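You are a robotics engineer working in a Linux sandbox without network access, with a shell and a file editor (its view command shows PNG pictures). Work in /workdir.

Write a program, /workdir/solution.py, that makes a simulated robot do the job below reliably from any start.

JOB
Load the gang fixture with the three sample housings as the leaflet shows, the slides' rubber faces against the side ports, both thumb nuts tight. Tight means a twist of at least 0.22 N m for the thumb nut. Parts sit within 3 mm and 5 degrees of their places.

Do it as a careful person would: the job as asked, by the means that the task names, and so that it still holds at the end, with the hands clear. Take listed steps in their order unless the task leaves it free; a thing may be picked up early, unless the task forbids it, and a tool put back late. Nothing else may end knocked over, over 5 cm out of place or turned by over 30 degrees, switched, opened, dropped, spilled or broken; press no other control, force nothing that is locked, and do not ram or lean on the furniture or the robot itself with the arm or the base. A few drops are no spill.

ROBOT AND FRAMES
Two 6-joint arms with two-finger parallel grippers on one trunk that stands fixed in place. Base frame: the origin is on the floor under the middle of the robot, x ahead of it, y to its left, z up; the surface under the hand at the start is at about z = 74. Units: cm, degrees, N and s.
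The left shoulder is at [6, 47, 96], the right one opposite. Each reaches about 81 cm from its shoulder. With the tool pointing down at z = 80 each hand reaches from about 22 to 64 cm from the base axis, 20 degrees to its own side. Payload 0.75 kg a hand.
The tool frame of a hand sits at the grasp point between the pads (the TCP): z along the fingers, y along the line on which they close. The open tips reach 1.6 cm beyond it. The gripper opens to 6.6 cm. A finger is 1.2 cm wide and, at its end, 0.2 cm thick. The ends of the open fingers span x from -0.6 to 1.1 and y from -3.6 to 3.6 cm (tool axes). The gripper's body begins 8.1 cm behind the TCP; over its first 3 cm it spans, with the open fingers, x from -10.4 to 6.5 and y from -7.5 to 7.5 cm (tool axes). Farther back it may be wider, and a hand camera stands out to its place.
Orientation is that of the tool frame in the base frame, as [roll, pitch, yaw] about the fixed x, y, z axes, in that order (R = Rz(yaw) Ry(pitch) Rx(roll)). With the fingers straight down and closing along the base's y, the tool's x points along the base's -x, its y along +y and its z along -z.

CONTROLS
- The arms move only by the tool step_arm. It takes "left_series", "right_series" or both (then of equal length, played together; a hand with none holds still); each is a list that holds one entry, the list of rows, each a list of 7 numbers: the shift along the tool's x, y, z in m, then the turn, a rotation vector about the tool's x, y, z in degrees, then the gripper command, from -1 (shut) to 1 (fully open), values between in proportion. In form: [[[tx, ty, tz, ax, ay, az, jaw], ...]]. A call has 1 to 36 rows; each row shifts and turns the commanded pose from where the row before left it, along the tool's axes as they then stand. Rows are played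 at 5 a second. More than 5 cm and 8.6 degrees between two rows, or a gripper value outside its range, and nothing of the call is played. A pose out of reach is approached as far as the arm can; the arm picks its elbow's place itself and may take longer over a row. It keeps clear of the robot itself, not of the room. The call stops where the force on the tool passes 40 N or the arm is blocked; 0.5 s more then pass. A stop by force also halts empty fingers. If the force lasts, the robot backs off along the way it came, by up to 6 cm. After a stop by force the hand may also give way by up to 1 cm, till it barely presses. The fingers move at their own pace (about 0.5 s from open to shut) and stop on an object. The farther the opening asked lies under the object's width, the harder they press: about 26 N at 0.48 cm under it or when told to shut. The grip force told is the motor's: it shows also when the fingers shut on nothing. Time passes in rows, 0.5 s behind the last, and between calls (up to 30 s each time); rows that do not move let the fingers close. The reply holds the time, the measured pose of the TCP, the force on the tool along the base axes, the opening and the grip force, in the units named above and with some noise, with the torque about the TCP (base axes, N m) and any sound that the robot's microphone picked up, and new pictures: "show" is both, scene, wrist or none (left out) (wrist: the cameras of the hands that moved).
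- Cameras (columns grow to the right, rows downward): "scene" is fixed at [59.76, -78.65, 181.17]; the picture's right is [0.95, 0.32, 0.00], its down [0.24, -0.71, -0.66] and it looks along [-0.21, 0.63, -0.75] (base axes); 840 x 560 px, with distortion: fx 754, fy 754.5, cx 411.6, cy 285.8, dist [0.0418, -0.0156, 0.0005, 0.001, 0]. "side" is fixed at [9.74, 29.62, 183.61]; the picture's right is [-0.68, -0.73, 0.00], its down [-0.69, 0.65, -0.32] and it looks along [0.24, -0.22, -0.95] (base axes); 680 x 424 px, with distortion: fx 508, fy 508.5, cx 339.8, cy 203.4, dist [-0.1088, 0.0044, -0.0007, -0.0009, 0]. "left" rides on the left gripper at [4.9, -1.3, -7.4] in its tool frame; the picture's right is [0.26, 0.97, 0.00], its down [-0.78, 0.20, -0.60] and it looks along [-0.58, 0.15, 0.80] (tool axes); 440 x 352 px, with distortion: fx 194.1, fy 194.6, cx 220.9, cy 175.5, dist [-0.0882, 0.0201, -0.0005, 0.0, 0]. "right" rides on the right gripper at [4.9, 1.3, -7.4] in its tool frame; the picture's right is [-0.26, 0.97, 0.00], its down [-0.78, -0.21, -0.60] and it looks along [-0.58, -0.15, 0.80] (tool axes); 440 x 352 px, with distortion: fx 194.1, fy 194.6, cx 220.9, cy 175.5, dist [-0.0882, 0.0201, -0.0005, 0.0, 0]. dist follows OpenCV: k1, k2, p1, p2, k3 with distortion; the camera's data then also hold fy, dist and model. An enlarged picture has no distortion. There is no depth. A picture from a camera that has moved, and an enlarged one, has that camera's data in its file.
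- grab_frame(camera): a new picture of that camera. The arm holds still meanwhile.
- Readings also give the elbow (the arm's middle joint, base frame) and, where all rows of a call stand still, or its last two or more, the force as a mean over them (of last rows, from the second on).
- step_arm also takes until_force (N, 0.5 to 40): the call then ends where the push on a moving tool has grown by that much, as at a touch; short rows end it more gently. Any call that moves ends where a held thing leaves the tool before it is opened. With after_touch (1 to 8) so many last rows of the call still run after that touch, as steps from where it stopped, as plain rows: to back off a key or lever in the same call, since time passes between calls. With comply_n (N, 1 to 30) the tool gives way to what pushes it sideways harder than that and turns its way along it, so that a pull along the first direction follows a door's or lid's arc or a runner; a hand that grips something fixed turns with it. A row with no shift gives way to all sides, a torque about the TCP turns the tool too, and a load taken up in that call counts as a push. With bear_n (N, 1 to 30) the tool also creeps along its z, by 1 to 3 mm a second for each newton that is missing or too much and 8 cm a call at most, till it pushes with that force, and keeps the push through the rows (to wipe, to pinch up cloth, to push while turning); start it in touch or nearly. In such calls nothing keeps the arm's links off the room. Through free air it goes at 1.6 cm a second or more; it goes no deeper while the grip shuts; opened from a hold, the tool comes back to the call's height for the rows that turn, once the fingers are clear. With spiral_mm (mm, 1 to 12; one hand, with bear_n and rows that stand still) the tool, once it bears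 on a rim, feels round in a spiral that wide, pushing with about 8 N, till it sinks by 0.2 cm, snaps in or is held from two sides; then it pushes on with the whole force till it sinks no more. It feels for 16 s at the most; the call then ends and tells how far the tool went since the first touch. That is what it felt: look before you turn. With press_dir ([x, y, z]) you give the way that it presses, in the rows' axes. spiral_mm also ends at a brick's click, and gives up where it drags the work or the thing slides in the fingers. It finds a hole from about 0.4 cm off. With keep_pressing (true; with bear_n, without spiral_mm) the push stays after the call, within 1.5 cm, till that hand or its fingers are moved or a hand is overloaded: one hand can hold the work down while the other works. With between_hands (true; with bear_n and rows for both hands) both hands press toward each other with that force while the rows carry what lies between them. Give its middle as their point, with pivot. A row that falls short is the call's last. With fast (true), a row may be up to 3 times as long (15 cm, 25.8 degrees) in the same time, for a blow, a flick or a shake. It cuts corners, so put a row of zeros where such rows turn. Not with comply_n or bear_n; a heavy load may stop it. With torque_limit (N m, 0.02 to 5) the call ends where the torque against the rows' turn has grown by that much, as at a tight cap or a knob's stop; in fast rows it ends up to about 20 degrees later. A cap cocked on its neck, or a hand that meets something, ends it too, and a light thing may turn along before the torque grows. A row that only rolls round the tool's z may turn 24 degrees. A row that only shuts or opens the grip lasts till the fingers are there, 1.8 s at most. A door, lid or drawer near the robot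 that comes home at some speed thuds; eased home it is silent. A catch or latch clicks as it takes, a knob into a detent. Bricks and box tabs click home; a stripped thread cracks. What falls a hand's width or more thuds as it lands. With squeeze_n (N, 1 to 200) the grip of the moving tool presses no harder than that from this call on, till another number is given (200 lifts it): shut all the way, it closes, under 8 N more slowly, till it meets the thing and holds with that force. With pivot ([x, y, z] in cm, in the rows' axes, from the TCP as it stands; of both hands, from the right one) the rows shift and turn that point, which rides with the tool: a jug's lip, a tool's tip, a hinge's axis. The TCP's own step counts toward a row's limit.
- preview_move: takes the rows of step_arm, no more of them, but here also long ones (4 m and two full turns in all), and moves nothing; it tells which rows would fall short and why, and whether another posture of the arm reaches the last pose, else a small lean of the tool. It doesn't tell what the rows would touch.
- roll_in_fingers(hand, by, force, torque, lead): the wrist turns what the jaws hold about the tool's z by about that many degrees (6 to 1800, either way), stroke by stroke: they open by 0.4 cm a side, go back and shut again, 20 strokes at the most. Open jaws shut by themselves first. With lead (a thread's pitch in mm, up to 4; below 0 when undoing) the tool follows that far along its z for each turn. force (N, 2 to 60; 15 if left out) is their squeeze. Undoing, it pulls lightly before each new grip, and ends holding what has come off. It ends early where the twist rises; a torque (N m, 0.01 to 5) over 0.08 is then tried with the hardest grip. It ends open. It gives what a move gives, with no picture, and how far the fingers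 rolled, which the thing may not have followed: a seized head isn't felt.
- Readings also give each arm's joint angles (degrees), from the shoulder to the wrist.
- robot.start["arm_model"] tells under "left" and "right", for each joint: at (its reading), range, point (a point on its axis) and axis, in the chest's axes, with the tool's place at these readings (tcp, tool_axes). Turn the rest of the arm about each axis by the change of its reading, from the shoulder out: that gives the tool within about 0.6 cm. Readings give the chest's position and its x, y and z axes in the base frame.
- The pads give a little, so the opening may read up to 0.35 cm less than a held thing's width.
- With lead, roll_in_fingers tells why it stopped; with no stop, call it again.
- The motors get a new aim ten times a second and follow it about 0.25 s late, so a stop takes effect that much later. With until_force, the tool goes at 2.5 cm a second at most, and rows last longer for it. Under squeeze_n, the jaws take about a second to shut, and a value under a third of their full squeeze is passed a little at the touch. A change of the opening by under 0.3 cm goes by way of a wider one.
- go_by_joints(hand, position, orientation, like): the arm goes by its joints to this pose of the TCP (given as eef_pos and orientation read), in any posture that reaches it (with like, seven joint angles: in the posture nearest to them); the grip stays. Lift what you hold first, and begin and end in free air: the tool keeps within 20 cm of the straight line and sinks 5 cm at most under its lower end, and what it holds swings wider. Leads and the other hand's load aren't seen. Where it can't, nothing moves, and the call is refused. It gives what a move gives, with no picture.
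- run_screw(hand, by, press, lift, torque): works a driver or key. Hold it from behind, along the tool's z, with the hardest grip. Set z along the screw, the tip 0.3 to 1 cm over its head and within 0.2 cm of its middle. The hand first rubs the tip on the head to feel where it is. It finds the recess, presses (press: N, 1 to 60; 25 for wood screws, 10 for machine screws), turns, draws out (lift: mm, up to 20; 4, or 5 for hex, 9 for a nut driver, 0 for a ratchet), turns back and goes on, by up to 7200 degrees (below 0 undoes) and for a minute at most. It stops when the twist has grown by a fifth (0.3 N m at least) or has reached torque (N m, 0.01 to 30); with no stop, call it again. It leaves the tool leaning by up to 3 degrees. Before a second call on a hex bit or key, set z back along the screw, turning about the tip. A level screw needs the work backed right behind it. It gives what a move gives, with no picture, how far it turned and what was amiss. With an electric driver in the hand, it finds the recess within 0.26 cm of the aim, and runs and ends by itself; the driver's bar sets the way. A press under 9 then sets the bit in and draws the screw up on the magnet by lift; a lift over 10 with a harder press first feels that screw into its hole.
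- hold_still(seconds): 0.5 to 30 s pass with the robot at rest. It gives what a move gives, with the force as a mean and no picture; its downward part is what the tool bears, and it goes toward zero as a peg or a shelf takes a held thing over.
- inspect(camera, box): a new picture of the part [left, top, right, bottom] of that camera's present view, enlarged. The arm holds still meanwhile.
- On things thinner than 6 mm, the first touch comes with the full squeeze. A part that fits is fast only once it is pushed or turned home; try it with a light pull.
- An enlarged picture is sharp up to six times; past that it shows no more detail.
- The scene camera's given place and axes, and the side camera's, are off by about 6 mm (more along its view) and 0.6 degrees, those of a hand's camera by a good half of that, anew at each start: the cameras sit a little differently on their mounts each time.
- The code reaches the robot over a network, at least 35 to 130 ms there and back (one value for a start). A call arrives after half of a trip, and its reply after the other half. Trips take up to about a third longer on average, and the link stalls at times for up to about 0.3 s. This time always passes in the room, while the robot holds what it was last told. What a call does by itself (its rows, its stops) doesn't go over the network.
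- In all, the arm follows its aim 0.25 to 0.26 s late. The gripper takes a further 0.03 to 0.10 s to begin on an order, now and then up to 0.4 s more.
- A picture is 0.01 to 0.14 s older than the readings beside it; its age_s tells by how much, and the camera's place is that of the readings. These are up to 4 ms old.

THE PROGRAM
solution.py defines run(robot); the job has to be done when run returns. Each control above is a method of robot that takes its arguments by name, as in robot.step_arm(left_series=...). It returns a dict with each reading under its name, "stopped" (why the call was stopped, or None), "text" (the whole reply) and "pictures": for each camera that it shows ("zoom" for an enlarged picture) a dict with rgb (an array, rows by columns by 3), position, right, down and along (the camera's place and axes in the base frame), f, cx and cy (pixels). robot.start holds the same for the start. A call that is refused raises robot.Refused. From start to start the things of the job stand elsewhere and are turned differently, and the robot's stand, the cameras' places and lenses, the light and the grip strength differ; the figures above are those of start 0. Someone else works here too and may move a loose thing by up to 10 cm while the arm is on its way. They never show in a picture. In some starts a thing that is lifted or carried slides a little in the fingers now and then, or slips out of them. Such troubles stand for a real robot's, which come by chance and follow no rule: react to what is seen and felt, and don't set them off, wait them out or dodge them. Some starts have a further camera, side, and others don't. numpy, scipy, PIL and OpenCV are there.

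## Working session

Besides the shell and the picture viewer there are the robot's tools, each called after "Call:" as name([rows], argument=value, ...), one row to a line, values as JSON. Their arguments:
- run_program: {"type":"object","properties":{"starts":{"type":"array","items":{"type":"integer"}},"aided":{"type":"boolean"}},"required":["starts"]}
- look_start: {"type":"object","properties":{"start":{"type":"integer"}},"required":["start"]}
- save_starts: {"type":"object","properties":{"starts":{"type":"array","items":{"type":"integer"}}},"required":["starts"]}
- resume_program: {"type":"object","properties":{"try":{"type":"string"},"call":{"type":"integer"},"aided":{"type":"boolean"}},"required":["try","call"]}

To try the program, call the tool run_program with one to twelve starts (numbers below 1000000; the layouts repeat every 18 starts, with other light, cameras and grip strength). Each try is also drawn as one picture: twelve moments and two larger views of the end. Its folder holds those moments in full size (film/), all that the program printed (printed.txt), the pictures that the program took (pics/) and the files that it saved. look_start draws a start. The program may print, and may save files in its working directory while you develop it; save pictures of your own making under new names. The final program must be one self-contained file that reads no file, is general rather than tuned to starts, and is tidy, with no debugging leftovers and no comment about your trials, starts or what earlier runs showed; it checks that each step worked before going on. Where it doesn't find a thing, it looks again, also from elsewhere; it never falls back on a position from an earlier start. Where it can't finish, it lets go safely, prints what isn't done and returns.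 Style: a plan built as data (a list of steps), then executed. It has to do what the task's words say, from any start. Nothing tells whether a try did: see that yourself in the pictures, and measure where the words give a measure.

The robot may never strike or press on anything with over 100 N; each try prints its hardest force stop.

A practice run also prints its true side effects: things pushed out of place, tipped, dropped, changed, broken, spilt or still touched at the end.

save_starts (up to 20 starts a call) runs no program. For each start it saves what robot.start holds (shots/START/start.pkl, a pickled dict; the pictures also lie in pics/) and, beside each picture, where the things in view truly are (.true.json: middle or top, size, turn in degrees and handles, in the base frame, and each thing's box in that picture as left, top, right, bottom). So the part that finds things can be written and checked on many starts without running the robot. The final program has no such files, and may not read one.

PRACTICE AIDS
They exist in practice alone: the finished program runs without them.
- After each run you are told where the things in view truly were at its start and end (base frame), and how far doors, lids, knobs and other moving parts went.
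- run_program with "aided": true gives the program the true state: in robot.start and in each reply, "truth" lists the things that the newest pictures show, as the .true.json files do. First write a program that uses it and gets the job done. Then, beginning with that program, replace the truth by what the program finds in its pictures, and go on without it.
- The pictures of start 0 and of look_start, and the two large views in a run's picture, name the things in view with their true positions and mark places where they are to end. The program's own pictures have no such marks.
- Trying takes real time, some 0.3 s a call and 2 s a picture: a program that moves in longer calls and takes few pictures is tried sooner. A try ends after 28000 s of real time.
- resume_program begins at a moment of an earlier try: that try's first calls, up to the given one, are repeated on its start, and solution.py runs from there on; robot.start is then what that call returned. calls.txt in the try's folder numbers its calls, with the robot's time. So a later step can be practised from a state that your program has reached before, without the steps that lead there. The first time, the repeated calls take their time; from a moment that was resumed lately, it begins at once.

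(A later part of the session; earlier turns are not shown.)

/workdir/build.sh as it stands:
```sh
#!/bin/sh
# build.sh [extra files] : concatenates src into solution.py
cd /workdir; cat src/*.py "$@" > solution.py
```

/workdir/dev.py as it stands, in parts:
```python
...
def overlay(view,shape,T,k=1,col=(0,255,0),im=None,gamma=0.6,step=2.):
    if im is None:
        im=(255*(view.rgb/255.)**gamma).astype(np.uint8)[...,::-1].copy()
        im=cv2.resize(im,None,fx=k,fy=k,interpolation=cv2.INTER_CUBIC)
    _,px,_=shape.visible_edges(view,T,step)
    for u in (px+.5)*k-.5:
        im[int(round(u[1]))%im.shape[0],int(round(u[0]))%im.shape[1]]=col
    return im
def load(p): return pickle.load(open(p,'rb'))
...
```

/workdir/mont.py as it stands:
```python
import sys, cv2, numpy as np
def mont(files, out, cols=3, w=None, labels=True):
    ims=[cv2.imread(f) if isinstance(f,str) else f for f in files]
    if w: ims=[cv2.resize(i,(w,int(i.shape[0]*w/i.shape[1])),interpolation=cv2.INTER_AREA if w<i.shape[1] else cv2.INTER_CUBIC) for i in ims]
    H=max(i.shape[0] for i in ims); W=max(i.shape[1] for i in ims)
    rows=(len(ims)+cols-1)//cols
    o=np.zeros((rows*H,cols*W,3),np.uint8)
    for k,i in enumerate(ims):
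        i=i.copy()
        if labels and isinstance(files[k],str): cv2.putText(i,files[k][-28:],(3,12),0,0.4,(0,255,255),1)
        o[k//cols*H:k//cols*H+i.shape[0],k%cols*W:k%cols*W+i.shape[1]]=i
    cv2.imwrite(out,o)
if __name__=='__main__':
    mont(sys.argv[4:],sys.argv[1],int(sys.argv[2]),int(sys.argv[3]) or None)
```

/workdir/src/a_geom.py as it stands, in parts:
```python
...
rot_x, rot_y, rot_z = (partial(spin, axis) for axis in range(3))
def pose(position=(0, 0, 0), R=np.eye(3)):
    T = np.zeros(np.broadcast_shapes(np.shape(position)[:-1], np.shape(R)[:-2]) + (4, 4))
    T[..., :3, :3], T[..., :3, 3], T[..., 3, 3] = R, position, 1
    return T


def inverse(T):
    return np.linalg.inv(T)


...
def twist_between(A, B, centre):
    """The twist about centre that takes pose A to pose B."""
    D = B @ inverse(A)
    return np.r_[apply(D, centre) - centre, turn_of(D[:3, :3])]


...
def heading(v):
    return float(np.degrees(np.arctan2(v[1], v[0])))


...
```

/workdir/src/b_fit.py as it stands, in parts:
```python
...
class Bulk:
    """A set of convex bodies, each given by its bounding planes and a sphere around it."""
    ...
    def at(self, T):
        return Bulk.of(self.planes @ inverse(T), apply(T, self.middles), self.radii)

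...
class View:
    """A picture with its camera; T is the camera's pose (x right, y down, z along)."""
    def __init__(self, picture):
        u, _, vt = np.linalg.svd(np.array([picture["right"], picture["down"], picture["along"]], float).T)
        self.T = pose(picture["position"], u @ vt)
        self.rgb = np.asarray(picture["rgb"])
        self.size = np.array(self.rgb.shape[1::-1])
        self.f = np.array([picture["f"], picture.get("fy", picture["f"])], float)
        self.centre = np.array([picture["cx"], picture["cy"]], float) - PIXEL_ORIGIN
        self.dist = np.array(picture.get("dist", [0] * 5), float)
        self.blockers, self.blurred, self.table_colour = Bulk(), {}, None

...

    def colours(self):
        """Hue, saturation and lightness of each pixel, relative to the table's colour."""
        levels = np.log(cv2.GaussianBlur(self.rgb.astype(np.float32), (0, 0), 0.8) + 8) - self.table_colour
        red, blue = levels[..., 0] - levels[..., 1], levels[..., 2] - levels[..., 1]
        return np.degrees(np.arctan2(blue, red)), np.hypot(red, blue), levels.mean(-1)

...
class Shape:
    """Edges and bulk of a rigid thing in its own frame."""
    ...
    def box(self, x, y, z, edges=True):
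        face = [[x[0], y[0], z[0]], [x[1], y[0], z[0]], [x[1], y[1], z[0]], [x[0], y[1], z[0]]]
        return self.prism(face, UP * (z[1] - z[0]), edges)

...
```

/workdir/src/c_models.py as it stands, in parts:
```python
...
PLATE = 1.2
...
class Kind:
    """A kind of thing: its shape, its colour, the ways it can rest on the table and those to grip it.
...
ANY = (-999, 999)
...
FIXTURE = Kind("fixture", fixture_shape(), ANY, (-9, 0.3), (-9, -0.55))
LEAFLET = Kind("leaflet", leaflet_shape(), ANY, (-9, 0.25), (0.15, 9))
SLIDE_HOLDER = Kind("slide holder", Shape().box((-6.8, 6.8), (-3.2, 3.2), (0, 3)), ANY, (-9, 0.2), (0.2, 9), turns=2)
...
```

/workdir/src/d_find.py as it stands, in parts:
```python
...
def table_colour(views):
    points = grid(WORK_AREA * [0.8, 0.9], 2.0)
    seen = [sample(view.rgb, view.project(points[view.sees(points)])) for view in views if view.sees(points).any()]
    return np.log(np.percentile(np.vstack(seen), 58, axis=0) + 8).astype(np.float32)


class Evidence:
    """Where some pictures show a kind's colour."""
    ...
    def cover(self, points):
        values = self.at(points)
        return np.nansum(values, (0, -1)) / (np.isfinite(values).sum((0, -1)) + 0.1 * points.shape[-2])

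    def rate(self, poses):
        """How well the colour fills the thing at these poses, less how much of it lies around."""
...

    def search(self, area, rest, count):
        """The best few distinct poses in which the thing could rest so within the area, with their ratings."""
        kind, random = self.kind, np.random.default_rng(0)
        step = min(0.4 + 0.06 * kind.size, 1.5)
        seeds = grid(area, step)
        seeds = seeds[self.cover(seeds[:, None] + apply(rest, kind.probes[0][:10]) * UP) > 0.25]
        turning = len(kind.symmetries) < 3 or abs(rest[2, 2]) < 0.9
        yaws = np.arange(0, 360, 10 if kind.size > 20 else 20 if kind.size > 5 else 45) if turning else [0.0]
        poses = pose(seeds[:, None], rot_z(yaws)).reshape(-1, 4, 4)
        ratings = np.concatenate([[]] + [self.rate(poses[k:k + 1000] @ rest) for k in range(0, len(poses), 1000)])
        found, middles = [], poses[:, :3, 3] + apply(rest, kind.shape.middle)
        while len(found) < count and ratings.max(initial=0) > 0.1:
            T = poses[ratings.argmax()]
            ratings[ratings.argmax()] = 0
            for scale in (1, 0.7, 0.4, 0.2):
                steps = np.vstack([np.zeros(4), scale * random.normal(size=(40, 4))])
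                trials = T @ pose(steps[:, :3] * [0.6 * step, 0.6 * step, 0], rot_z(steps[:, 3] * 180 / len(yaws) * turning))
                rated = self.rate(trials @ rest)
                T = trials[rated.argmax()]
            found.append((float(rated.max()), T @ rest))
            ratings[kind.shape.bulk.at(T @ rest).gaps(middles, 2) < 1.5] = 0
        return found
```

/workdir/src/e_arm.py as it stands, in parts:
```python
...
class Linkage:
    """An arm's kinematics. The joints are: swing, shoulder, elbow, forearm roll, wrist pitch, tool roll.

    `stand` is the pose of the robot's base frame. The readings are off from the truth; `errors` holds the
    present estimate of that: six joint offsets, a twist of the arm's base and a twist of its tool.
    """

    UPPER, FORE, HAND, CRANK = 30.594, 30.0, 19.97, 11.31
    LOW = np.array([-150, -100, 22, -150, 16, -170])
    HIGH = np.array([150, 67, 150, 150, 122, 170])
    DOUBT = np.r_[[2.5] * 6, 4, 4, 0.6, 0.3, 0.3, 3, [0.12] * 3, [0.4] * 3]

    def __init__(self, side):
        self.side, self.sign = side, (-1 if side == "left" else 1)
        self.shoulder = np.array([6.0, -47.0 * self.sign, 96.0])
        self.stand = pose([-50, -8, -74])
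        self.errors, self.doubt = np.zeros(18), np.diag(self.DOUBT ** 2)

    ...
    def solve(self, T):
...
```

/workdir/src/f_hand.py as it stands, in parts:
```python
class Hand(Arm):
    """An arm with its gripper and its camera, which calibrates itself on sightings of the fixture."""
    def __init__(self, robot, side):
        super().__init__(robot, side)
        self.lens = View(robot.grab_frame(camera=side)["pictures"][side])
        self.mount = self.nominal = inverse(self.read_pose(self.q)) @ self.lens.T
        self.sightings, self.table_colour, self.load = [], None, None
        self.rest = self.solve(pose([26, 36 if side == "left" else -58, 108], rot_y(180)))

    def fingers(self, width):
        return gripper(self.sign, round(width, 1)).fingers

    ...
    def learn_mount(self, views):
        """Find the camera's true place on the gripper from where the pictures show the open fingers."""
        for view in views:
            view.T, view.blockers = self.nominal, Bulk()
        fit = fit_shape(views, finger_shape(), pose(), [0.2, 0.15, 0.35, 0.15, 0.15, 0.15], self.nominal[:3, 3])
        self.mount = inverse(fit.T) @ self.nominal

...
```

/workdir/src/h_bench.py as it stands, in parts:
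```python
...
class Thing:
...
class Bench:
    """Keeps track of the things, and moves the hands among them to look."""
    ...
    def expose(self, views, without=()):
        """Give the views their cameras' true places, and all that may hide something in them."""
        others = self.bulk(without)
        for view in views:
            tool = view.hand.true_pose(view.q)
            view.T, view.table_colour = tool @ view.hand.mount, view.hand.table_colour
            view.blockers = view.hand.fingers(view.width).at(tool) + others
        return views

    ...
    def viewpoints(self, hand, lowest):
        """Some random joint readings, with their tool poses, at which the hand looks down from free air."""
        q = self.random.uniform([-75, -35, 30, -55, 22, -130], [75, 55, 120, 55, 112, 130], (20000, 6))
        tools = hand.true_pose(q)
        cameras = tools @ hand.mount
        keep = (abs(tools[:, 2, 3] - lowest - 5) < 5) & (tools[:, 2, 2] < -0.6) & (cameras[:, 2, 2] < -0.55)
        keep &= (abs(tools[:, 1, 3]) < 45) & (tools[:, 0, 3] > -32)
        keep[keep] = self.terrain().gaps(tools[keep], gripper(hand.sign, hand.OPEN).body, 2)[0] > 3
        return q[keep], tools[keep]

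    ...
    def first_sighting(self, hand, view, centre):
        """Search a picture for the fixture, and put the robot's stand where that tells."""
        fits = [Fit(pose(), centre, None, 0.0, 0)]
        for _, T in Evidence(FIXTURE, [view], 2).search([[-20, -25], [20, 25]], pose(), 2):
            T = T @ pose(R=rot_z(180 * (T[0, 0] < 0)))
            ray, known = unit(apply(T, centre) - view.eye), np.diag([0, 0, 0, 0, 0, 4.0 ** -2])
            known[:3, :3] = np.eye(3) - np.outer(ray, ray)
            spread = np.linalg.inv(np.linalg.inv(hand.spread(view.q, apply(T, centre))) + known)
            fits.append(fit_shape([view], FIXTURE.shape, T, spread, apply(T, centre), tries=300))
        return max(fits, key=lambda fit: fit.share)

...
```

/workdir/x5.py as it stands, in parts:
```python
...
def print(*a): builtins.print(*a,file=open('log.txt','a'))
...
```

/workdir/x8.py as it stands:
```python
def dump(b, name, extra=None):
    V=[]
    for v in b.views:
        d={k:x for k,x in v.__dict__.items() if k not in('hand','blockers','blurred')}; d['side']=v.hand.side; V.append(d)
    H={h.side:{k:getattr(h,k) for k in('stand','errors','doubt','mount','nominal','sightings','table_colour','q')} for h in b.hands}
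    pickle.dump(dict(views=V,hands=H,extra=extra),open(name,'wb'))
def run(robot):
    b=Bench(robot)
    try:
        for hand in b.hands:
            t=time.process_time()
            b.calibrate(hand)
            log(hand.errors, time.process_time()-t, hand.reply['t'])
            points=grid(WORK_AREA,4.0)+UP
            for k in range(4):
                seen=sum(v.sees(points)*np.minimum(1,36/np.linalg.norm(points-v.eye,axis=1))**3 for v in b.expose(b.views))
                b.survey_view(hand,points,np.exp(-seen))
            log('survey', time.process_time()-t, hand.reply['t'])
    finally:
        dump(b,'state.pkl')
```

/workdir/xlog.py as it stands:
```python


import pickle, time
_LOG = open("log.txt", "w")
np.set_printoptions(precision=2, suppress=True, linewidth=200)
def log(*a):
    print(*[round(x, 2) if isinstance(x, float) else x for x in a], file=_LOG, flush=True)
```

Call:
run_program(starts=[0,1,6,17], aided=true)

```text
start 0: the program crashed; ended at 11 s after 7 calls; force stops 0; side effects: none; picture: runs/012_start0/film.png
truly, at the start (base frame, cm): sample housing middle [49.6, 31.9, 79.2], turned 170.0 degrees; blanking slide middle [35.0, -14.3, 79.9], turned -89.0 degrees; sealing sleeve middle [27.8, -2.7, 74.9], turned -15.0 degrees; test nipple middle [34.6, -29.0, 75.8], turned -110.0 degrees; sample housing middle [48.3, 44.1, 79.2], turned -173.0 degrees; blanking slide middle [39.8, -14.2, 79.9], turned -89.0 degrees; sealing sleeve middle [28.8, -10.3, 74.9], turned -6.0 degrees; test nipple middle [64.6, -12.3, 75.8], turned 161.0 degrees; sample housing middle [45.9, 54.2, 79.2], turned 1.0 degrees; blanking slide middle [44.6, -14.2, 79.9], turned -89.0 degrees; sealing sleeve middle [52.1, -15.1,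 74.9], turned 171.0 degrees; test nipple middle [35.5, -21.6, 75.8], turned 15.0 degrees; clamp bar middle [33.5, 10.1, 74.6], turned -92.0 degrees; thumb nut middle [33.9, 34.8, 74.9], turned -1.0 degrees; thumb nut middle [33.9, 45.8, 74.9], turned 168.0 degrees; slide holder middle [39.9, -14.2, 75.5], turned -89.0 degrees
truly, at the end (base frame, cm): sample housing middle [49.6, 31.9, 79.2], turned 170.0 degrees; blanking slide middle [35.0, -14.3, 79.9], turned -89.0 degrees; sealing sleeve middle [27.8, -2.7, 74.9], turned -15.0 degrees; test nipple middle [34.6, -29.0, 75.8], turned -110.0 degrees; sample housing middle [48.3, 44.1, 79.2], turned -173.0 degrees; blanking slide middle [39.8, -14.2, 79.9], turned -89.0 degrees; sealing sleeve middle [28.8, -10.3, 74.9], turned -6.0 degrees; test nipple middle [64.6, -12.3, 75.8], turned 161.0 degrees; sample housing middle [45.9, 54.2, 79.2], turned 1.0 degrees; blanking slide middle [44.6, -14.2, 79.9], turned -89.0 degrees; sealing sleeve middle [52.1, -15.1, 74.9], turned 171.0 degrees; test nipple middle [35.5, -21.6, 75.8], turned 15.0 degrees; clamp bar middle [33.5, 10.1, 74.6], turned -92.0 degrees; thumb nut middle [33.9, 34.8, 74.9], turned -1.0 degrees; thumb nut middle [33.9, 45.8, 74.9], turned 168.0 degrees; leaflet middle [73.4, 15.9, 87.3], turned -92.0 degrees
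truly, parts that move: brown mailer left front ear turns from 90 (shut) to 0 (open) degrees: -0 at the start, -0 to -0 on the way, -0 at the end
Traceback (most recent call last):
  File "solution.py", line 1156, in run
    b.calibrate(hand)
    ~~~~~~~~~~~^^^^^^
  File "solution.py", line 1107, in calibrate
    fit = self.first_sighting(hand, views[-1], centre)
  File "solution.py", line 1121, in first_sighting
    for _, T in Evidence(FIXTURE, [view], 2).search([[-20, -25], [20, 25]], pose(), 2):
                ~~~~~~~~^^^^^^^^^^^^^^^^^^^^
  File "solution.py", line 654, in __init__
    image = kind.tint(view.colours())
                      ~~~~~~~~~~~~^^
  File "solution.py", line 223, in colours
    levels = np.log(cv2.GaussianBlur(self.rgb.astype(np.float32), (0, 0), 0.8) + 8) - self.table_colour
             ~~~~~~~~~~~~~~~~~~~~~~~~~~~~~~~~~~~~~~~~~~~~~~~~~~~~~~~~~~~~~~~~~~~~~~~^~~~~~~~~~~~~~~~~~~
TypeError: unsupported operand type(s) for -: 'float' and 'NoneType'

start 1: the program crashed; ended at 10 s after 7 calls; force stops 0; side effects: none; picture: runs/012_start1/film.png
truly, at the start (base frame, cm): sample housing middle [67.3, 25.6, 79.2], turned -16.0 degrees; blanking slide middle [50.9, -24.2, 79.9], turned -95.0 degrees; sealing sleeve middle [52.3, -43.2, 74.9], turned 135.0 degrees; test nipple middle [36.7, -5.9, 75.8], turned -167.0 degrees; sample housing middle [60.9, 36.8, 79.2], turned -13.0 degrees; blanking slide middle [55.7, -24.6, 79.9], turned -95.0 degrees; sealing sleeve middle [68.7, -41.8, 74.9], turned 145.0 degrees; test nipple middle [44.9, -36.7, 75.8], turned 54.0 degrees; sample housing middle [57.0, 46.8, 79.2], turned 174.0 degrees; blanking slide middle [60.5, -25.0, 79.9], turned -95.0 degrees; sealing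 sleeve middle [37.2, -20.3, 74.9], turned -130.0 degrees; test nipple middle [60.8, -19.0, 75.1], turned 9.0 degrees; clamp bar middle [42.0, 0.4, 74.6], turned -88.0 degrees; thumb nut middle [41.3, 28.0, 74.9], turned -116.0 degrees; thumb nut middle [46.1, 35.9, 74.9], turned -27.0 degrees; slide holder middle [55.7, -24.6, 75.5], turned -95.0 degrees
truly, at the end (base frame, cm): sample housing middle [67.3, 25.6, 79.2], turned -16.0 degrees; blanking slide middle [50.9, -24.2, 79.9], turned -95.0 degrees; sealing sleeve middle [52.3, -43.2, 74.9], turned 135.0 degrees; test nipple middle [36.7, -5.9, 75.8], turned -167.0 degrees; sample housing middle [60.9, 36.8, 79.2], turned -13.0 degrees; blanking slide middle [55.7, -24.6, 79.9], turned -95.0 degrees; sealing sleeve middle [68.7, -41.8, 74.9], turned 145.0 degrees; test nipple middle [44.9, -36.7, 75.8], turned 54.0 degrees; sample housing middle [57.0, 46.8, 79.2], turned 174.0 degrees; blanking slide middle [60.5, -25.0, 79.9], turned -95.0 degrees; sealing sleeve middle [37.2, -20.3, 74.9], turned -130.0 degrees; test nipple middle [60.8, -19.0, 75.1], turned 9.0 degrees; clamp bar middle [42.0, 0.4, 74.6], turned -88.0 degrees; thumb nut middle [41.3, 28.0, 74.9], turned -116.0 degrees; thumb nut middle [46.1, 35.9, 74.9], turned -27.0 degrees; brown mailer left front ear middle [39.2, -72.1, 74.1], turned to -0.0 degrees (shut 90.0, open 0.0)
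truly, parts that move: brown mailer left front ear turns from 90 (shut) to 0 (open) degrees: -0 at the start, -0 to -0 on the way, -0 at the end
Traceback (most recent call last):
  File "solution.py", line 1156, in run
    b.calibrate(hand)
    ~~~~~~~~~~~^^^^^^
  File "solution.py", line 1107, in calibrate
    fit = self.first_sighting(hand, views[-1], centre)
  File "solution.py", line 1121, in first_sighting
    for _, T in Evidence(FIXTURE, [view], 2).search([[-20, -25], [20, 25]], pose(), 2):
                ~~~~~~~~^^^^^^^^^^^^^^^^^^^^
  File "solution.py", line 654, in __init__
    image = kind.tint(view.colours())
                      ~~~~~~~~~~~~^^
  File "solution.py", line 223, in colours
    levels = np.log(cv2.GaussianBlur(self.rgb.astype(np.float32), (0, 0), 0.8) + 8) - self.table_colour
             ~~~~~~~~~~~~~~~~~~~~~~~~~~~~~~~~~~~~~~~~~~~~~~~~~~~~~~~~~~~~~~~~~~~~~~~^~~~~~~~~~~~~~~~~~~
TypeError: unsupported operand type(s) for -: 'float' and 'NoneType'

start 6: the program crashed; ended at 11 s after 7 calls; force stops 0; side effects: none; picture: runs/012_start6/film.png
truly, at the start (base frame, cm): sample housing middle [52.9, 45.2, 79.2], turned 170.0 degrees; blanking slide middle [37.2, -4.6, 79.9], turned -81.0 degrees; sealing sleeve middle [41.1, -17.3, 74.9], turned -74.0 degrees; test nipple middle [30.7, 0.3, 75.8], turned 149.0 degrees; sample housing middle [50.3, 55.4, 79.2], turned 174.0 degrees; blanking slide middle [41.9, -3.9, 79.9], turned -81.0 degrees; sealing sleeve middle [61.2, -18.3, 74.9], turned 91.0 degrees; test nipple middle [61.2, -8.6, 75.8], turned -55.0 degrees; sample housing middle [38.7, 65.3, 79.2], turned -18.0 degrees; blanking slide middle [46.7, -3.1, 79.9], turned -81.0 degrees; sealing sleeve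 middle [37.0, -22.6, 74.9], turned -33.0 degrees; test nipple middle [62.5, 5.5, 75.8], turned 88.0 degrees; clamp bar middle [24.6, 2.3, 74.6], turned -85.0 degrees; thumb nut middle [27.0, 29.5, 74.9], turned -127.0 degrees; thumb nut middle [36.1, 47.1, 74.9], turned 180.0 degrees; slide holder middle [42.0, -3.8, 75.5], turned -81.0 degrees
truly, at the end (base frame, cm): sample housing middle [52.9, 45.2, 79.2], turned 170.0 degrees; blanking slide middle [37.2, -4.6, 79.9], turned -81.0 degrees; sealing sleeve middle [41.1, -17.3, 74.9], turned -74.0 degrees; test nipple middle [30.7, 0.3, 75.8], turned 149.0 degrees; sample housing middle [50.3, 55.4, 79.2], turned 174.0 degrees; blanking slide middle [41.9, -3.9, 79.9], turned -81.0 degrees; sealing sleeve middle [61.2, -18.3, 74.9], turned 91.0 degrees; test nipple middle [61.2, -8.6, 75.8], turned -55.0 degrees; sample housing middle [38.7, 65.3, 79.2], turned -18.0 degrees; blanking slide middle [46.7, -3.1, 79.9], turned -81.0 degrees; sealing sleeve middle [37.0, -22.6, 74.9], turned -33.0 degrees; test nipple middle [62.5, 5.5, 75.8], turned 88.0 degrees; clamp bar middle [24.6, 2.3, 74.6], turned -85.0 degrees; thumb nut middle [27.0, 29.5, 74.9], turned -127.0 degrees; thumb nut middle [36.1, 47.1, 74.9], turned 180.0 degrees; leaflet middle [78.5, 10.3, 87.3], turned -90.0 degrees
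truly, parts that move: brown mailer front wall turns from 90 (shut) to 0 (open) degrees: 0 at the start, 0 to 0 on the way, 0 at the end
Traceback (most recent call last):
  File "solution.py", line 1156, in run
    b.calibrate(hand)
    ~~~~~~~~~~~^^^^^^
  File "solution.py", line 1107, in calibrate
    fit = self.first_sighting(hand, views[-1], centre)
  File "solution.py", line 1121, in first_sighting
    for _, T in Evidence(FIXTURE, [view], 2).search([[-20, -25], [20, 25]], pose(), 2):
                ~~~~~~~~^^^^^^^^^^^^^^^^^^^^
  File "solution.py", line 654, in __init__
    image = kind.tint(view.colours())
                      ~~~~~~~~~~~~^^
  File "solution.py", line 223, in colours
    levels = np.log(cv2.GaussianBlur(self.rgb.astype(np.float32), (0, 0), 0.8) + 8) - self.table_colour
             ~~~~~~~~~~~~~~~~~~~~~~~~~~~~~~~~~~~~~~~~~~~~~~~~~~~~~~~~~~~~~~~~~~~~~~~^~~~~~~~~~~~~~~~~~~
TypeError: unsupported operand type(s) for -: 'float' and 'NoneType'

start 17: the program crashed; ended at 11 s after 7 calls; force stops 0; side effects: none; picture: runs/012_start17/film.png
truly, at the start (base frame, cm): sample housing middle [44.2, 31.0, 79.2], turned -175.0 degrees; blanking slide middle [39.7, -19.6, 79.9], turned -82.0 degrees; sealing sleeve middle [35.0, -33.1, 74.9], turned -160.0 degrees; test nipple middle [29.3, -20.8, 75.9], turned -58.0 degrees; sample housing middle [48.3, 38.8, 79.2], turned 177.0 degrees; blanking slide middle [44.5, -18.9, 79.9], turned -82.0 degrees; sealing sleeve middle [60.9, -20.8, 74.9], turned 102.0 degrees; test nipple middle [52.2, -9.4, 75.8], turned 62.0 degrees; sample housing middle [55.1, 49.1, 79.2], turned 155.0 degrees; blanking slide middle [49.2, -18.2, 79.9], turned -82.0 degrees; sealing sleeve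 middle [61.1, -26.5, 74.9], turned 84.0 degrees; test nipple middle [32.1, -19.9, 75.1], turned 105.0 degrees; clamp bar middle [23.4, 7.4, 74.6], turned -80.0 degrees; thumb nut middle [28.1, 32.4, 74.9], turned 77.0 degrees; thumb nut middle [31.3, 40.5, 74.9], turned 0.0 degrees; slide holder middle [44.5, -18.9, 75.5], turned -82.0 degrees
truly, at the end (base frame, cm): sample housing middle [44.2, 31.0, 79.2], turned -175.0 degrees; blanking slide middle [39.7, -19.6, 79.9], turned -82.0 degrees; sealing sleeve middle [35.0, -33.1, 74.9], turned -160.0 degrees; test nipple middle [29.3, -20.8, 75.9], turned -58.0 degrees; sample housing middle [48.3, 38.8, 79.2], turned 177.0 degrees; blanking slide middle [44.5, -18.9, 79.9], turned -82.0 degrees; sealing sleeve middle [60.9, -20.8, 74.9], turned 102.0 degrees; test nipple middle [52.2, -9.4, 75.8], turned 62.0 degrees; sample housing middle [55.1, 49.1, 79.2], turned 155.0 degrees; blanking slide middle [49.2, -18.2, 79.9], turned -82.0 degrees; sealing sleeve middle [61.1, -26.5, 74.9], turned 84.0 degrees; test nipple middle [32.1, -19.9, 75.1], turned 105.0 degrees; clamp bar middle [23.4, 7.4, 74.6], turned -80.0 degrees; thumb nut middle [28.1, 32.4, 74.9], turned 77.0 degrees; thumb nut middle [31.3, 40.5, 74.9], turned 0.0 degrees; leaflet middle [68.1, 8.7, 87.3], turned -81.0 degrees
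truly, parts that move: brown mailer left inner wall turns from 90 (shut) to 0 (open) degrees: 0 at the start, 0 to 0 on the way, 0 at the end
Traceback (most recent call last):
  File "solution.py", line 1156, in run
    b.calibrate(hand)
    ~~~~~~~~~~~^^^^^^
  File "solution.py", line 1107, in calibrate
    fit = self.first_sighting(hand, views[-1], centre)
  File "solution.py", line 1121, in first_sighting
    for _, T in Evidence(FIXTURE, [view], 2).search([[-20, -25], [20, 25]], pose(), 2):
                ~~~~~~~~^^^^^^^^^^^^^^^^^^^^
  File "solution.py", line 654, in __init__
    image = kind.tint(view.colours())
                      ~~~~~~~~~~~~^^
  File "solution.py", line 223, in colours
    levels = np.log(cv2.GaussianBlur(self.rgb.astype(np.float32), (0, 0), 0.8) + 8) - self.table_colour
             ~~~~~~~~~~~~~~~~~~~~~~~~~~~~~~~~~~~~~~~~~~~~~~~~~~~~~~~~~~~~~~~~~~~~~~~^~~~~~~~~~~~~~~~~~~
TypeError: unsupported operand type(s) for -: 'float' and 'NoneType'
```

```bash
cd /workdir && python - <<'E'
s=open('/workdir/src/b_fit.py').read()
s=s.replace("self.blockers, self.blurred, self.table_colour = Bulk(), {}, None","self.blockers, self.blurred = Bulk(), {}")
s=s.replace("def colours(self):","def colours(self, table):").replace("- self.table_colour","- table")
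open('/workdir/src/b_fit.py','w').write(s)
s=open('/workdir/src/d_find.py').read()
s=s.replace("view.colours()","view.colours(view.hand.table_colour)")
open('/workdir/src/d_find.py','w').write(s)
s=open('/workdir/src/h_bench.py').read()
s=s.replace("view.T, view.table_colour = tool @ view.hand.mount, view.hand.table_colour\n            view.blockers = view.hand.fingers(view.width).at(tool) + others","view.T, view.blockers = tool @ view.hand.mount, view.hand.fingers(view.width).at(tool) + others")
open('/workdir/src/h_bench.py','w').write(s)
E
./build.sh xlog.py x8.py
```

```text
(no output)
```

Call:
run_program(starts=[1], aided=true)

```text
start 1: the program crashed; ended at 21 s after 10 calls; force stops 0; side effects: none; picture: runs/013_start1/film.png
truly, at the start (base frame, cm): sample housing middle [67.3, 25.6, 79.2], turned -16.0 degrees; blanking slide middle [50.9, -24.2, 79.9], turned -95.0 degrees; sealing sleeve middle [52.3, -43.2, 74.9], turned 135.0 degrees; test nipple middle [36.7, -5.9, 75.8], turned -167.0 degrees; sample housing middle [60.9, 36.8, 79.2], turned -13.0 degrees; blanking slide middle [55.7, -24.6, 79.9], turned -95.0 degrees; sealing sleeve middle [68.7, -41.8, 74.9], turned 145.0 degrees; test nipple middle [44.9, -36.7, 75.8], turned 54.0 degrees; sample housing middle [57.0, 46.8, 79.2], turned 174.0 degrees; blanking slide middle [60.5, -25.0, 79.9], turned -95.0 degrees; sealing sleeve middle [37.2, -20.3, 74.9], turned -130.0 degrees; test nipple middle [60.8, -19.0, 75.1], turned 9.0 degrees; clamp bar middle [42.0, 0.4, 74.6], turned -88.0 degrees; thumb nut middle [41.3, 28.0, 74.9], turned -116.0 degrees; thumb nut middle [46.1, 35.9, 74.9], turned -27.0 degrees; slide holder middle [55.7, -24.6, 75.5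], turned -95.0 degrees
truly, at the end (base frame, cm): sample housing middle [67.3, 25.6, 79.2], turned -16.0 degrees; blanking slide middle [50.9, -24.2, 79.9], turned -95.0 degrees; sealing sleeve middle [52.3, -43.2, 74.9], turned 135.0 degrees; test nipple middle [36.7, -5.9, 75.8], turned -167.0 degrees; sample housing middle [60.9, 36.8, 79.2], turned -13.0 degrees; blanking slide middle [55.7, -24.6, 79.9], turned -95.0 degrees; sealing sleeve middle [68.7, -41.8, 74.9], turned 145.0 degrees; test nipple middle [44.9, -36.7, 75.8], turned 54.0 degrees; sample housing middle [57.0, 46.8, 79.2], turned 174.0 degrees; blanking slide middle [60.5, -25.0, 79.9], turned -95.0 degrees; sealing sleeve middle [37.2, -20.3, 74.9], turned -130.0 degrees; test nipple middle [60.8, -19.0, 75.1], turned 9.0 degrees; clamp bar middle [42.0, 0.4, 74.6], turned -88.0 degrees; thumb nut middle [41.3, 28.0, 74.9], turned -116.0 degrees; thumb nut middle [46.1, 35.9, 74.9], turned -27.0 degrees; brown mailer left front ear middle [39.2, -72.1, 74.1], turned to -0.0 degrees (shut 90.0, open 0.0)
truly, parts that move: brown mailer left front ear turns from 90 (shut) to 0 (open) degrees: -0 at the start, -0 to -0 on the way, -0 at the end
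Traceback (most recent call last):
  File "solution.py", line 1155, in run
    b.calibrate(hand)
    ~~~~~~~~~~~^^^^^^
  File "solution.py", line 1098, in calibrate
    self.travel(hand, q[gains.argmax()])
    ~~~~~~~~~~~^^^^^^^^^^^^^^^^^^^^^^^^^
  File "solution.py", line 1070, in travel
    self.travel_alone(hand, goal)
    ~~~~~~~~~~~~~~~~~^^^^^^^^^^^^
  File "solution.py", line 1075, in travel_alone
    hand.follow(find_route(hand, goal, self.terrain([hand.load])), 3.6)
    ~~~~~~~~~~~^^^^^^^^^^^^^^^^^^^^^^^^^^^^^^^^^^^^^^^^^^^^^^^^^^^^^^^^
  File "solution.py", line 838, in follow
    self.play(aims, **options)
    ~~~~~~~~~^^^^^^^^^^^^^^^^^
  File "solution.py", line 806, in play
    raise Trouble(f"the {self.side} arm was stopped: {self.reply['stopped']}")
<run_path>.Trouble: the left arm was stopped: stopped in row 35 (left hand): the arm was blocked (upper arm on something outside); the commanded pose is now the measured one
```

```bash
cd /workdir && cat runs/013_start1/log.txt; python mont.py tmp/a.png 6 300 runs/013_start1/pics/*.png
```

```text
left calibration view [ -27.74   29.01   58.15  -31.94   69.31 -111.18] 0.37 370
left calibration view [ -25.02   49.33   30.52  -39.57   83.83 -123.74] 0.68 766
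```

View /workdir/tmp/a.png

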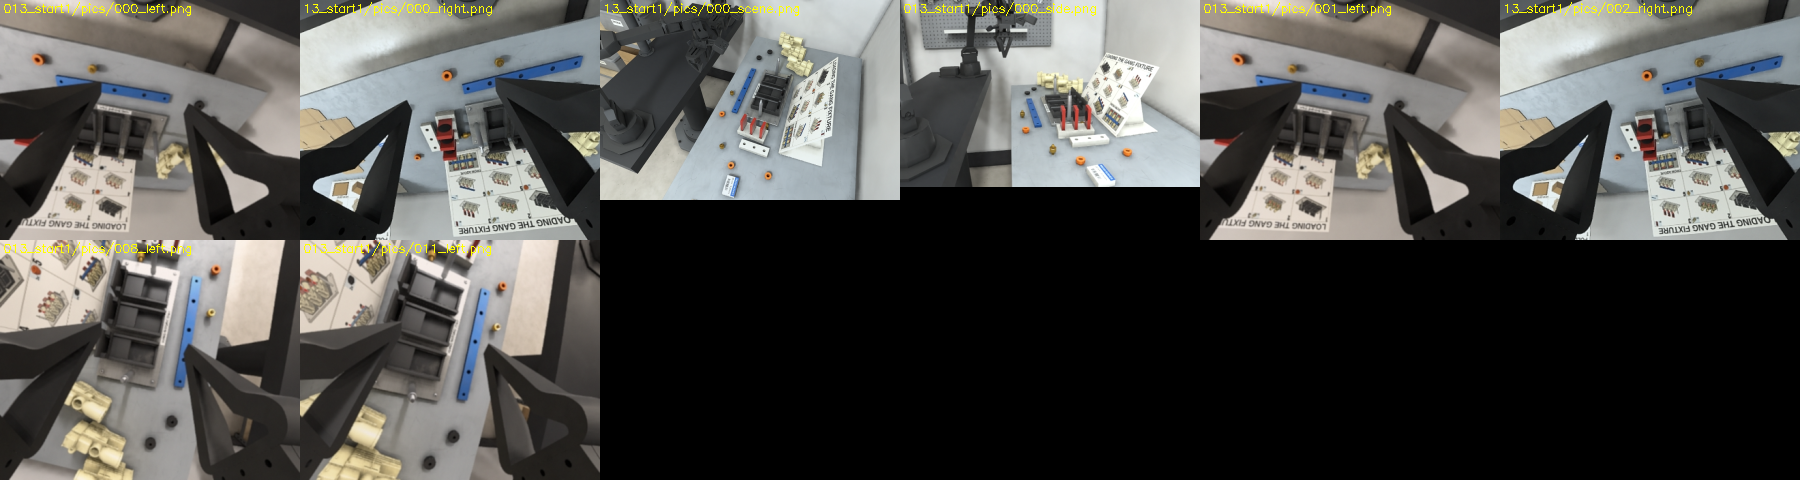

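```bash
cd /workdir && ls runs/013_start1/film | tail -5; python - <<'E'
from dev import *
S=load('runs/013_start1/state.pkl'); h=S['hands']['left']; print(h['q'],h['errors'])
f=sorted(glob.glob('runs/013_start1/film/*'))
mont(f[-4:],'tmp/a.png',2,700)
E
```

```text
07_21s.png
08_21s.png
09_21s.png
10_21s.png
11_21s.png
[-65.51 -14.53 116.65  36.57  86.85  20.2 ] [ 0.04  0.14  0.6   1.27  1.13  0.86 -7.01  6.36 -0.06  0.01 -0.    0.06 -0.01  0.01 -0.    0.01 -0.02  0.02]
```

View /workdir/tmp/a.png

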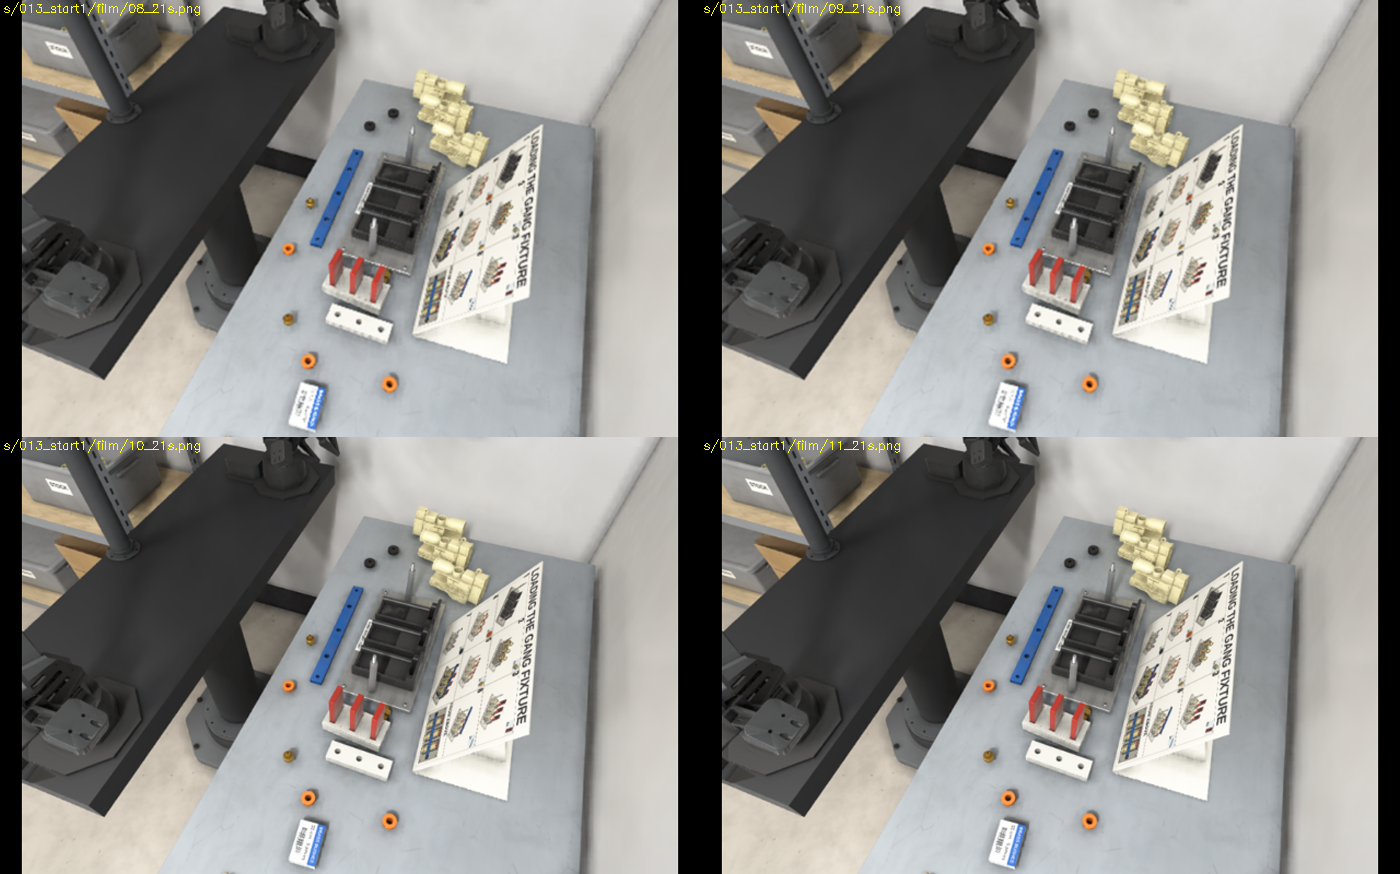

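```bash
cd /workdir && python - <<'E'
s=open('/workdir/src/e_arm.py').read()
s=s.replace("LOW = np.array([-150, -100, 22, -150, 16, -170])","LOW = np.array([-120, -1, 22, -150, 16, -170])").replace("HIGH = np.array([150, 67,","HIGH = np.array([120, 67,")
open('/workdir/src/e_arm.py','w').write(s)
s=open('/workdir/src/f_hand.py').read()
s=s.replace('''self.solve(pose([26, 36 if side == "left" else -58, 108], rot_y(180)))''','''np.array([-15.0, 2, 90, 0, 88, -15])''')
open('/workdir/src/f_hand.py','w').write(s)
s=open('/workdir/src/h_bench.py').read()
s=s.replace("[-75, -35, 30, -55, 22, -130]","[-75, 2, 30, -55, 22, -130]")
open('/workdir/src/h_bench.py','w').write(s)
E
cat >> xlog.py <<'E'
ALL_VIEWS = []
_snap = Hand.snap
def snap(self, points=None):
    v = _snap(self, points); ALL_VIEWS.append(v); v.number = len(ALL_VIEWS) - 1; return v
Hand.snap = snap
def dump(b, name, extra=None):
    V=[]
    for v in ALL_VIEWS:
        d={k:x for k,x in v.__dict__.items() if k not in('hand','blockers','blurred')}; d['side']=v.hand.side; V.append(d)
    H={h.side:{k:getattr(h,k) for k in('stand','errors','doubt','mount','nominal','sightings','table_colour','q')} for h in b.hands}
    pickle.dump(dict(views=V,hands=H,extra=extra,things=[(t.kind.name,t.T,t.seat) for t in b.things]),open(name,'wb'))
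E
sed -i '1,6d' x8.py
cat >> dev.py <<'E'
def log(*a): print(*[round(x, 2) if isinstance(x, float) else x for x in a])
KINDS={k.name:k for k in globals().values() if isinstance(k,Kind)}
class FakeRobot:
    def __init__(s,n=0): s.start=load(f'/workdir/shots/{n}/start.pkl')
    def grab_frame(s,camera): return dict(pictures={camera:s.start['pictures'][camera]})
def restore(run,name='state.pkl',cls=None):
    S=load(f'/workdir/runs/{run}/{name}'); b=(cls or Bench)(FakeRobot()); H={h.side:h for h in b.hands}
    for k,d in S['hands'].items(): H[k].__dict__.update(d)
    for d in S['views']:
        v=View.__new__(View); v.__dict__.update(d); v.hand=H[d['side']]; v.blurred={}; v.blockers=Bulk(); b.views.append(v)
    b.things=[Thing(KINDS[n],T) for n,T,_ in S['things']]; b.extra=S['extra']
    return b
E
python - <<'E'
from dev import *
b=Bench(FakeRobot(1)); h=b.hands[0]
d=json.load(open('runs/013_start1/pics/008_left.json')); d['rgb']=cv2.imread('runs/013_start1/pics/008_left.png')[...,::-1]
v=View(d); v.q=h.solve(v.T@inverse(h.nominal)); v.hand=h; v.width=6.6; h.learn_mount([v]); print(twist_between(h.nominal,h.mount,h.nominal[:3,3]))
h.table_colour=table_colour(b.expose([v],b.things)); print(np.exp(h.table_colour))
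E=Evidence(FIXTURE,[v],2); ims=[cv2.cvtColor((np.nan_to_num(E.images[0],nan=.5)*255).astype(np.uint8),cv2.COLOR_GRAY2BGR)]
for r,T in E.search([[-20,-25],[20,25]],pose(),2): print(r,T[:3,3],heading(T[:3,0])); ims.append(overlay(v,FIXTURE.shape,T))
f=b.first_sighting(h,v,np.array([0,0,3.])); print(f.share); ims.append(overlay(v,FIXTURE.shape,f.T)); mont(ims,'tmp/a.png',4)
E
```

```text
[ 0.3   0.28 -0.36 -0.02 -0.   -0.04]
[167. 165. 162.]
0.5804500302364087 [15.65 -3.18  0.  ] 106.58806049836649
0.583206769141405 [15.35 -4.43  0.  ] 112.12360382373541
0.37650602409638556
```

View /workdir/tmp/a.png

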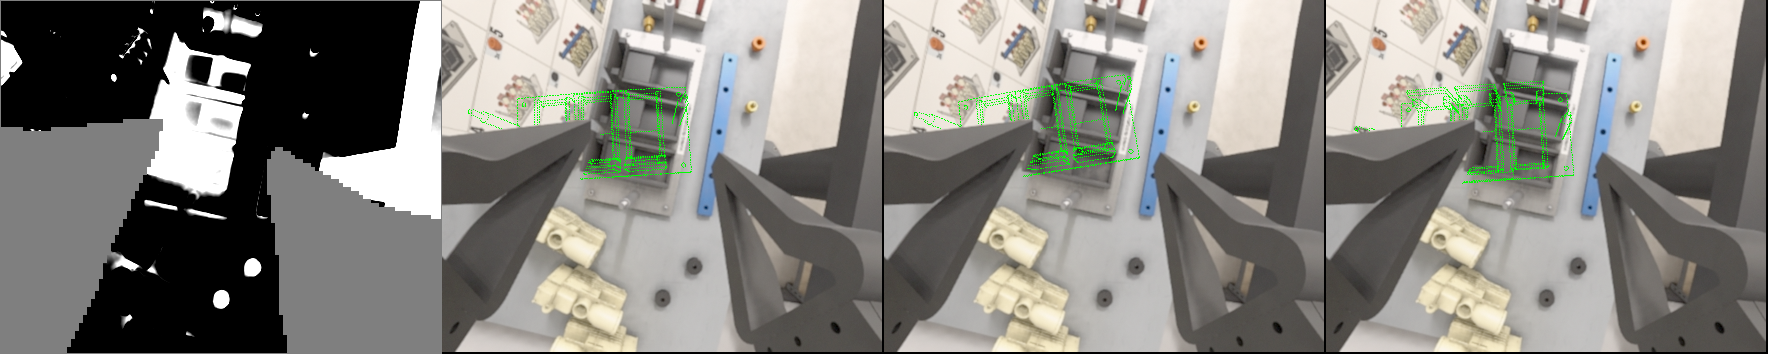

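```bash
cd /workdir && python - <<'E'
s=open('/workdir/src/d_find.py').read()
s=s.replace('''        values = self.at(points)
        return np.nansum(values, (0, -1)) / (np.isfinite(values).sum((0, -1)) + 0.1 * points.shape[-2])
''','''        values = self.at(points)
        shown = np.isfinite(values)
        return np.nansum(values, (0, -1)) / (shown.sum((0, -1)) + 0.1) * shown.any(0).mean(-1) ** 0.5
''')
s=s.replace("def search(self, area, rest, count):","def search(self, area, rest, count, widest=180):")
s=s.replace("yaws = np.arange(0, 360, 10 if kind.size > 20 else 20 if kind.size > 5 else 45) if turning else [0.0]","turn_step = (10 if kind.size > 20 else 20 if kind.size > 5 else 45) * turning\n        yaws = np.arange(-widest, widest, turn_step) if turning else [0.0]")
s=s.replace("rot_z(steps[:, 3] * 180 / len(yaws) * turning)","rot_z(steps[:, 3] * turn_step / 2)")
open('/workdir/src/d_find.py','w').write(s)
s=open('/workdir/src/c_models.py').read()
s=s.replace("LEAFLET = Kind",'NEST_BLOCK = Kind("nests", Shape().box((-7.1, 8.1), (-12.6, 12.6), (PLATE, 4.0)), ANY, (-9, 0.3), (-9, -0.55))\nLEAFLET = Kind')
open('/workdir/src/c_models.py','w').write(s)
s=open('/workdir/src/h_bench.py').read()
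s=s.replace("Evidence(FIXTURE, [view], 2).search([[-20, -25], [20, 25]], pose(), 2):\n            T = T @ pose(R=rot_z(180 * (T[0, 0] < 0)))","Evidence(NEST_BLOCK, [view], 2).search([[-20, -25], [20, 25]], pose(), 2, 40):")
s=s.replace('''"""Search a picture for the fixture, and put the robot's stand where that tells."""''','''"""Search a whole picture for the fixture."""''')
open('/workdir/src/h_bench.py','w').write(s)
E
cat > t19.py <<'E'
from dev import *
b=Bench(FakeRobot(1)); h=b.hands[0]
d=json.load(open('runs/013_start1/pics/008_left.json')); d['rgb']=cv2.imread('runs/013_start1/pics/008_left.png')[...,::-1]
v=View(d); v.q=h.solve(v.T@inverse(h.nominal)); v.hand=h; v.width=6.6; h.learn_mount([v])
h.table_colour=table_colour(b.expose([v],b.things))
E=Evidence(NEST_BLOCK,[v],2)
for r,T in E.search([[-20,-25],[20,25]],pose(),2,40): print(r,T[:3,3],heading(T[:3,0]))
f=b.first_sighting(h,v,np.array([0,0,3.])); print(f.share,f.T[:3,3])
E
python t19.py; ./build.sh xlog.py x8.py
```

```text
0.44038798884641606 [ 7.76 -3.41  0.  ] 10.33131151018433
0.3357732768737848 [ 13.13 -17.64   0.  ] -22.446398125974877
0.35657686212361334 [ 7.38 -2.47  0.65]
```

Call:
run_program(starts=[1], aided=true)

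```text
start 1: the program crashed; ended at 63 s after 37 calls; force stops 0; side effects: none; picture: runs/014_start1/film.png
truly, at the start (base frame, cm): sample housing middle [67.3, 25.6, 79.2], turned -16.0 degrees; blanking slide middle [50.9, -24.2, 79.9], turned -95.0 degrees; sealing sleeve middle [52.3, -43.2, 74.9], turned 135.0 degrees; test nipple middle [36.7, -5.9, 75.8], turned -167.0 degrees; sample housing middle [60.9, 36.8, 79.2], turned -13.0 degrees; blanking slide middle [55.7, -24.6, 79.9], turned -95.0 degrees; sealing sleeve middle [68.7, -41.8, 74.9], turned 145.0 degrees; test nipple middle [44.9, -36.7, 75.8], turned 54.0 degrees; sample housing middle [57.0, 46.8, 79.2], turned 174.0 degrees; blanking slide middle [60.5, -25.0, 79.9], turned -95.0 degrees; sealing sleeve middle [37.2, -20.3, 74.9], turned -130.0 degrees; test nipple middle [60.8, -19.0, 75.1], turned 9.0 degrees; clamp bar middle [42.0, 0.4, 74.6], turned -88.0 degrees; thumb nut middle [41.3, 28.0, 74.9], turned -116.0 degrees; thumb nut middle [46.1, 35.9, 74.9], turned -27.0 degrees; slide holder middle [55.7, -24.6, 75.5], turned -95.0 degrees
truly, at the end (base frame, cm): sample housing middle [67.3, 25.6, 79.2], turned -16.0 degrees; blanking slide middle [50.9, -24.2, 79.9], turned -95.0 degrees; sealing sleeve middle [52.3, -43.2, 74.9], turned 135.0 degrees; test nipple middle [36.7, -5.9, 75.8], turned -167.0 degrees; sample housing middle [60.9, 36.8, 79.2], turned -13.0 degrees; blanking slide middle [55.7, -24.6, 79.9], turned -95.0 degrees; sealing sleeve middle [68.7, -41.8, 74.9], turned 145.0 degrees; test nipple middle [44.9, -36.7, 75.8], turned 54.0 degrees; sample housing middle [57.0, 46.8, 79.2], turned 174.0 degrees; blanking slide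 middle [60.5, -25.0, 79.9], turned -95.0 degrees; sealing sleeve middle [37.2, -20.3, 74.9], turned -130.0 degrees; test nipple middle [60.8, -19.0, 75.1], turned 9.0 degrees; clamp bar middle [42.0, 0.4, 74.6], turned -88.0 degrees; thumb nut middle [41.3, 28.0, 74.9], turned -116.0 degrees; thumb nut middle [46.1, 35.9, 74.9], turned -27.0 degrees; brown mailer left inner wall middle [47.8, -63.8, 74.1], turned to 0.0 degrees (shut 90.0, open 0.0)
truly, parts that move: brown mailer left inner wall turns from 90 (shut) to 0 (open) degrees: 0 at the start, 0 to 0 on the way, 0 at the end
Traceback (most recent call last):
  File "solution.py", line 1162, in run
    b.calibrate(hand)
    ~~~~~~~~~~~^^^^^^
  File "solution.py", line 1118, in calibrate
    raise Trouble(f"the {hand.side} camera does not find the fixture")
<run_path>.Trouble: the left camera does not find the fixture
```

```bash
cd /workdir && cat runs/014_start1/log.txt; python mont.py tmp/a.png 6 300 $(ls runs/014_start1/pics/*.png | tail -n +7)
```

```text
left calibration view [ -31.08   20.12   75.88  -20.04   45.3  -127.19] 0.39 475
left calibration view [ -33.92   21.26   61.58  -24.29   74.89 -108.28] 0.3 319
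left calibration view [ -47.51    2.84  100.13  -19.14   36.87 -107.74] 0.45 447
left calibration view [ -34.79   12.48   83.87  -25.83   40.87 -116.57] 0.41 485
left calibration view [ -30.11   28.95   50.1   -36.89   69.29 -123.7 ] 0.44 387
left calibration view [ -12.08   32.06   53.94  -44.52   79.92 -110.52] 0.45 368
left calibration view [-44.47  37.05  40.69   3.59 111.07  12.39] 0.34 362
left calibration view [-57.69  24.06  64.06  24.88 107.42  16.73] 0.35 309
left calibration view [-28.66  36.05  32.95 -22.27 107.44 -11.97] 0.4 371
left calibration view [ -24.32   30.8    60.86  -40.23   60.32 -117.09] 0.34 365
left calibration view [ -26.28   30.19   56.33  -34.26   61.63 -125.49] 0.38 378
left calibration view [ -30.69   41.64   40.82  -35.14   69.9  -122.51] 0.34 444
left calibration view [ -46.06   28.64   52.72   -8.95   73.52 -128.05] 0.38 413
left calibration view [ -24.04   26.03   58.99  -35.56   67.   -121.04] 0.34 313
left calibration view [ -10.67   10.48   90.54  -38.35   60.58 -128.7 ] 0.32 341
left calibration view [ -52.21   30.03   54.5    -6.33   64.87 -121.73] 0.41 460
```

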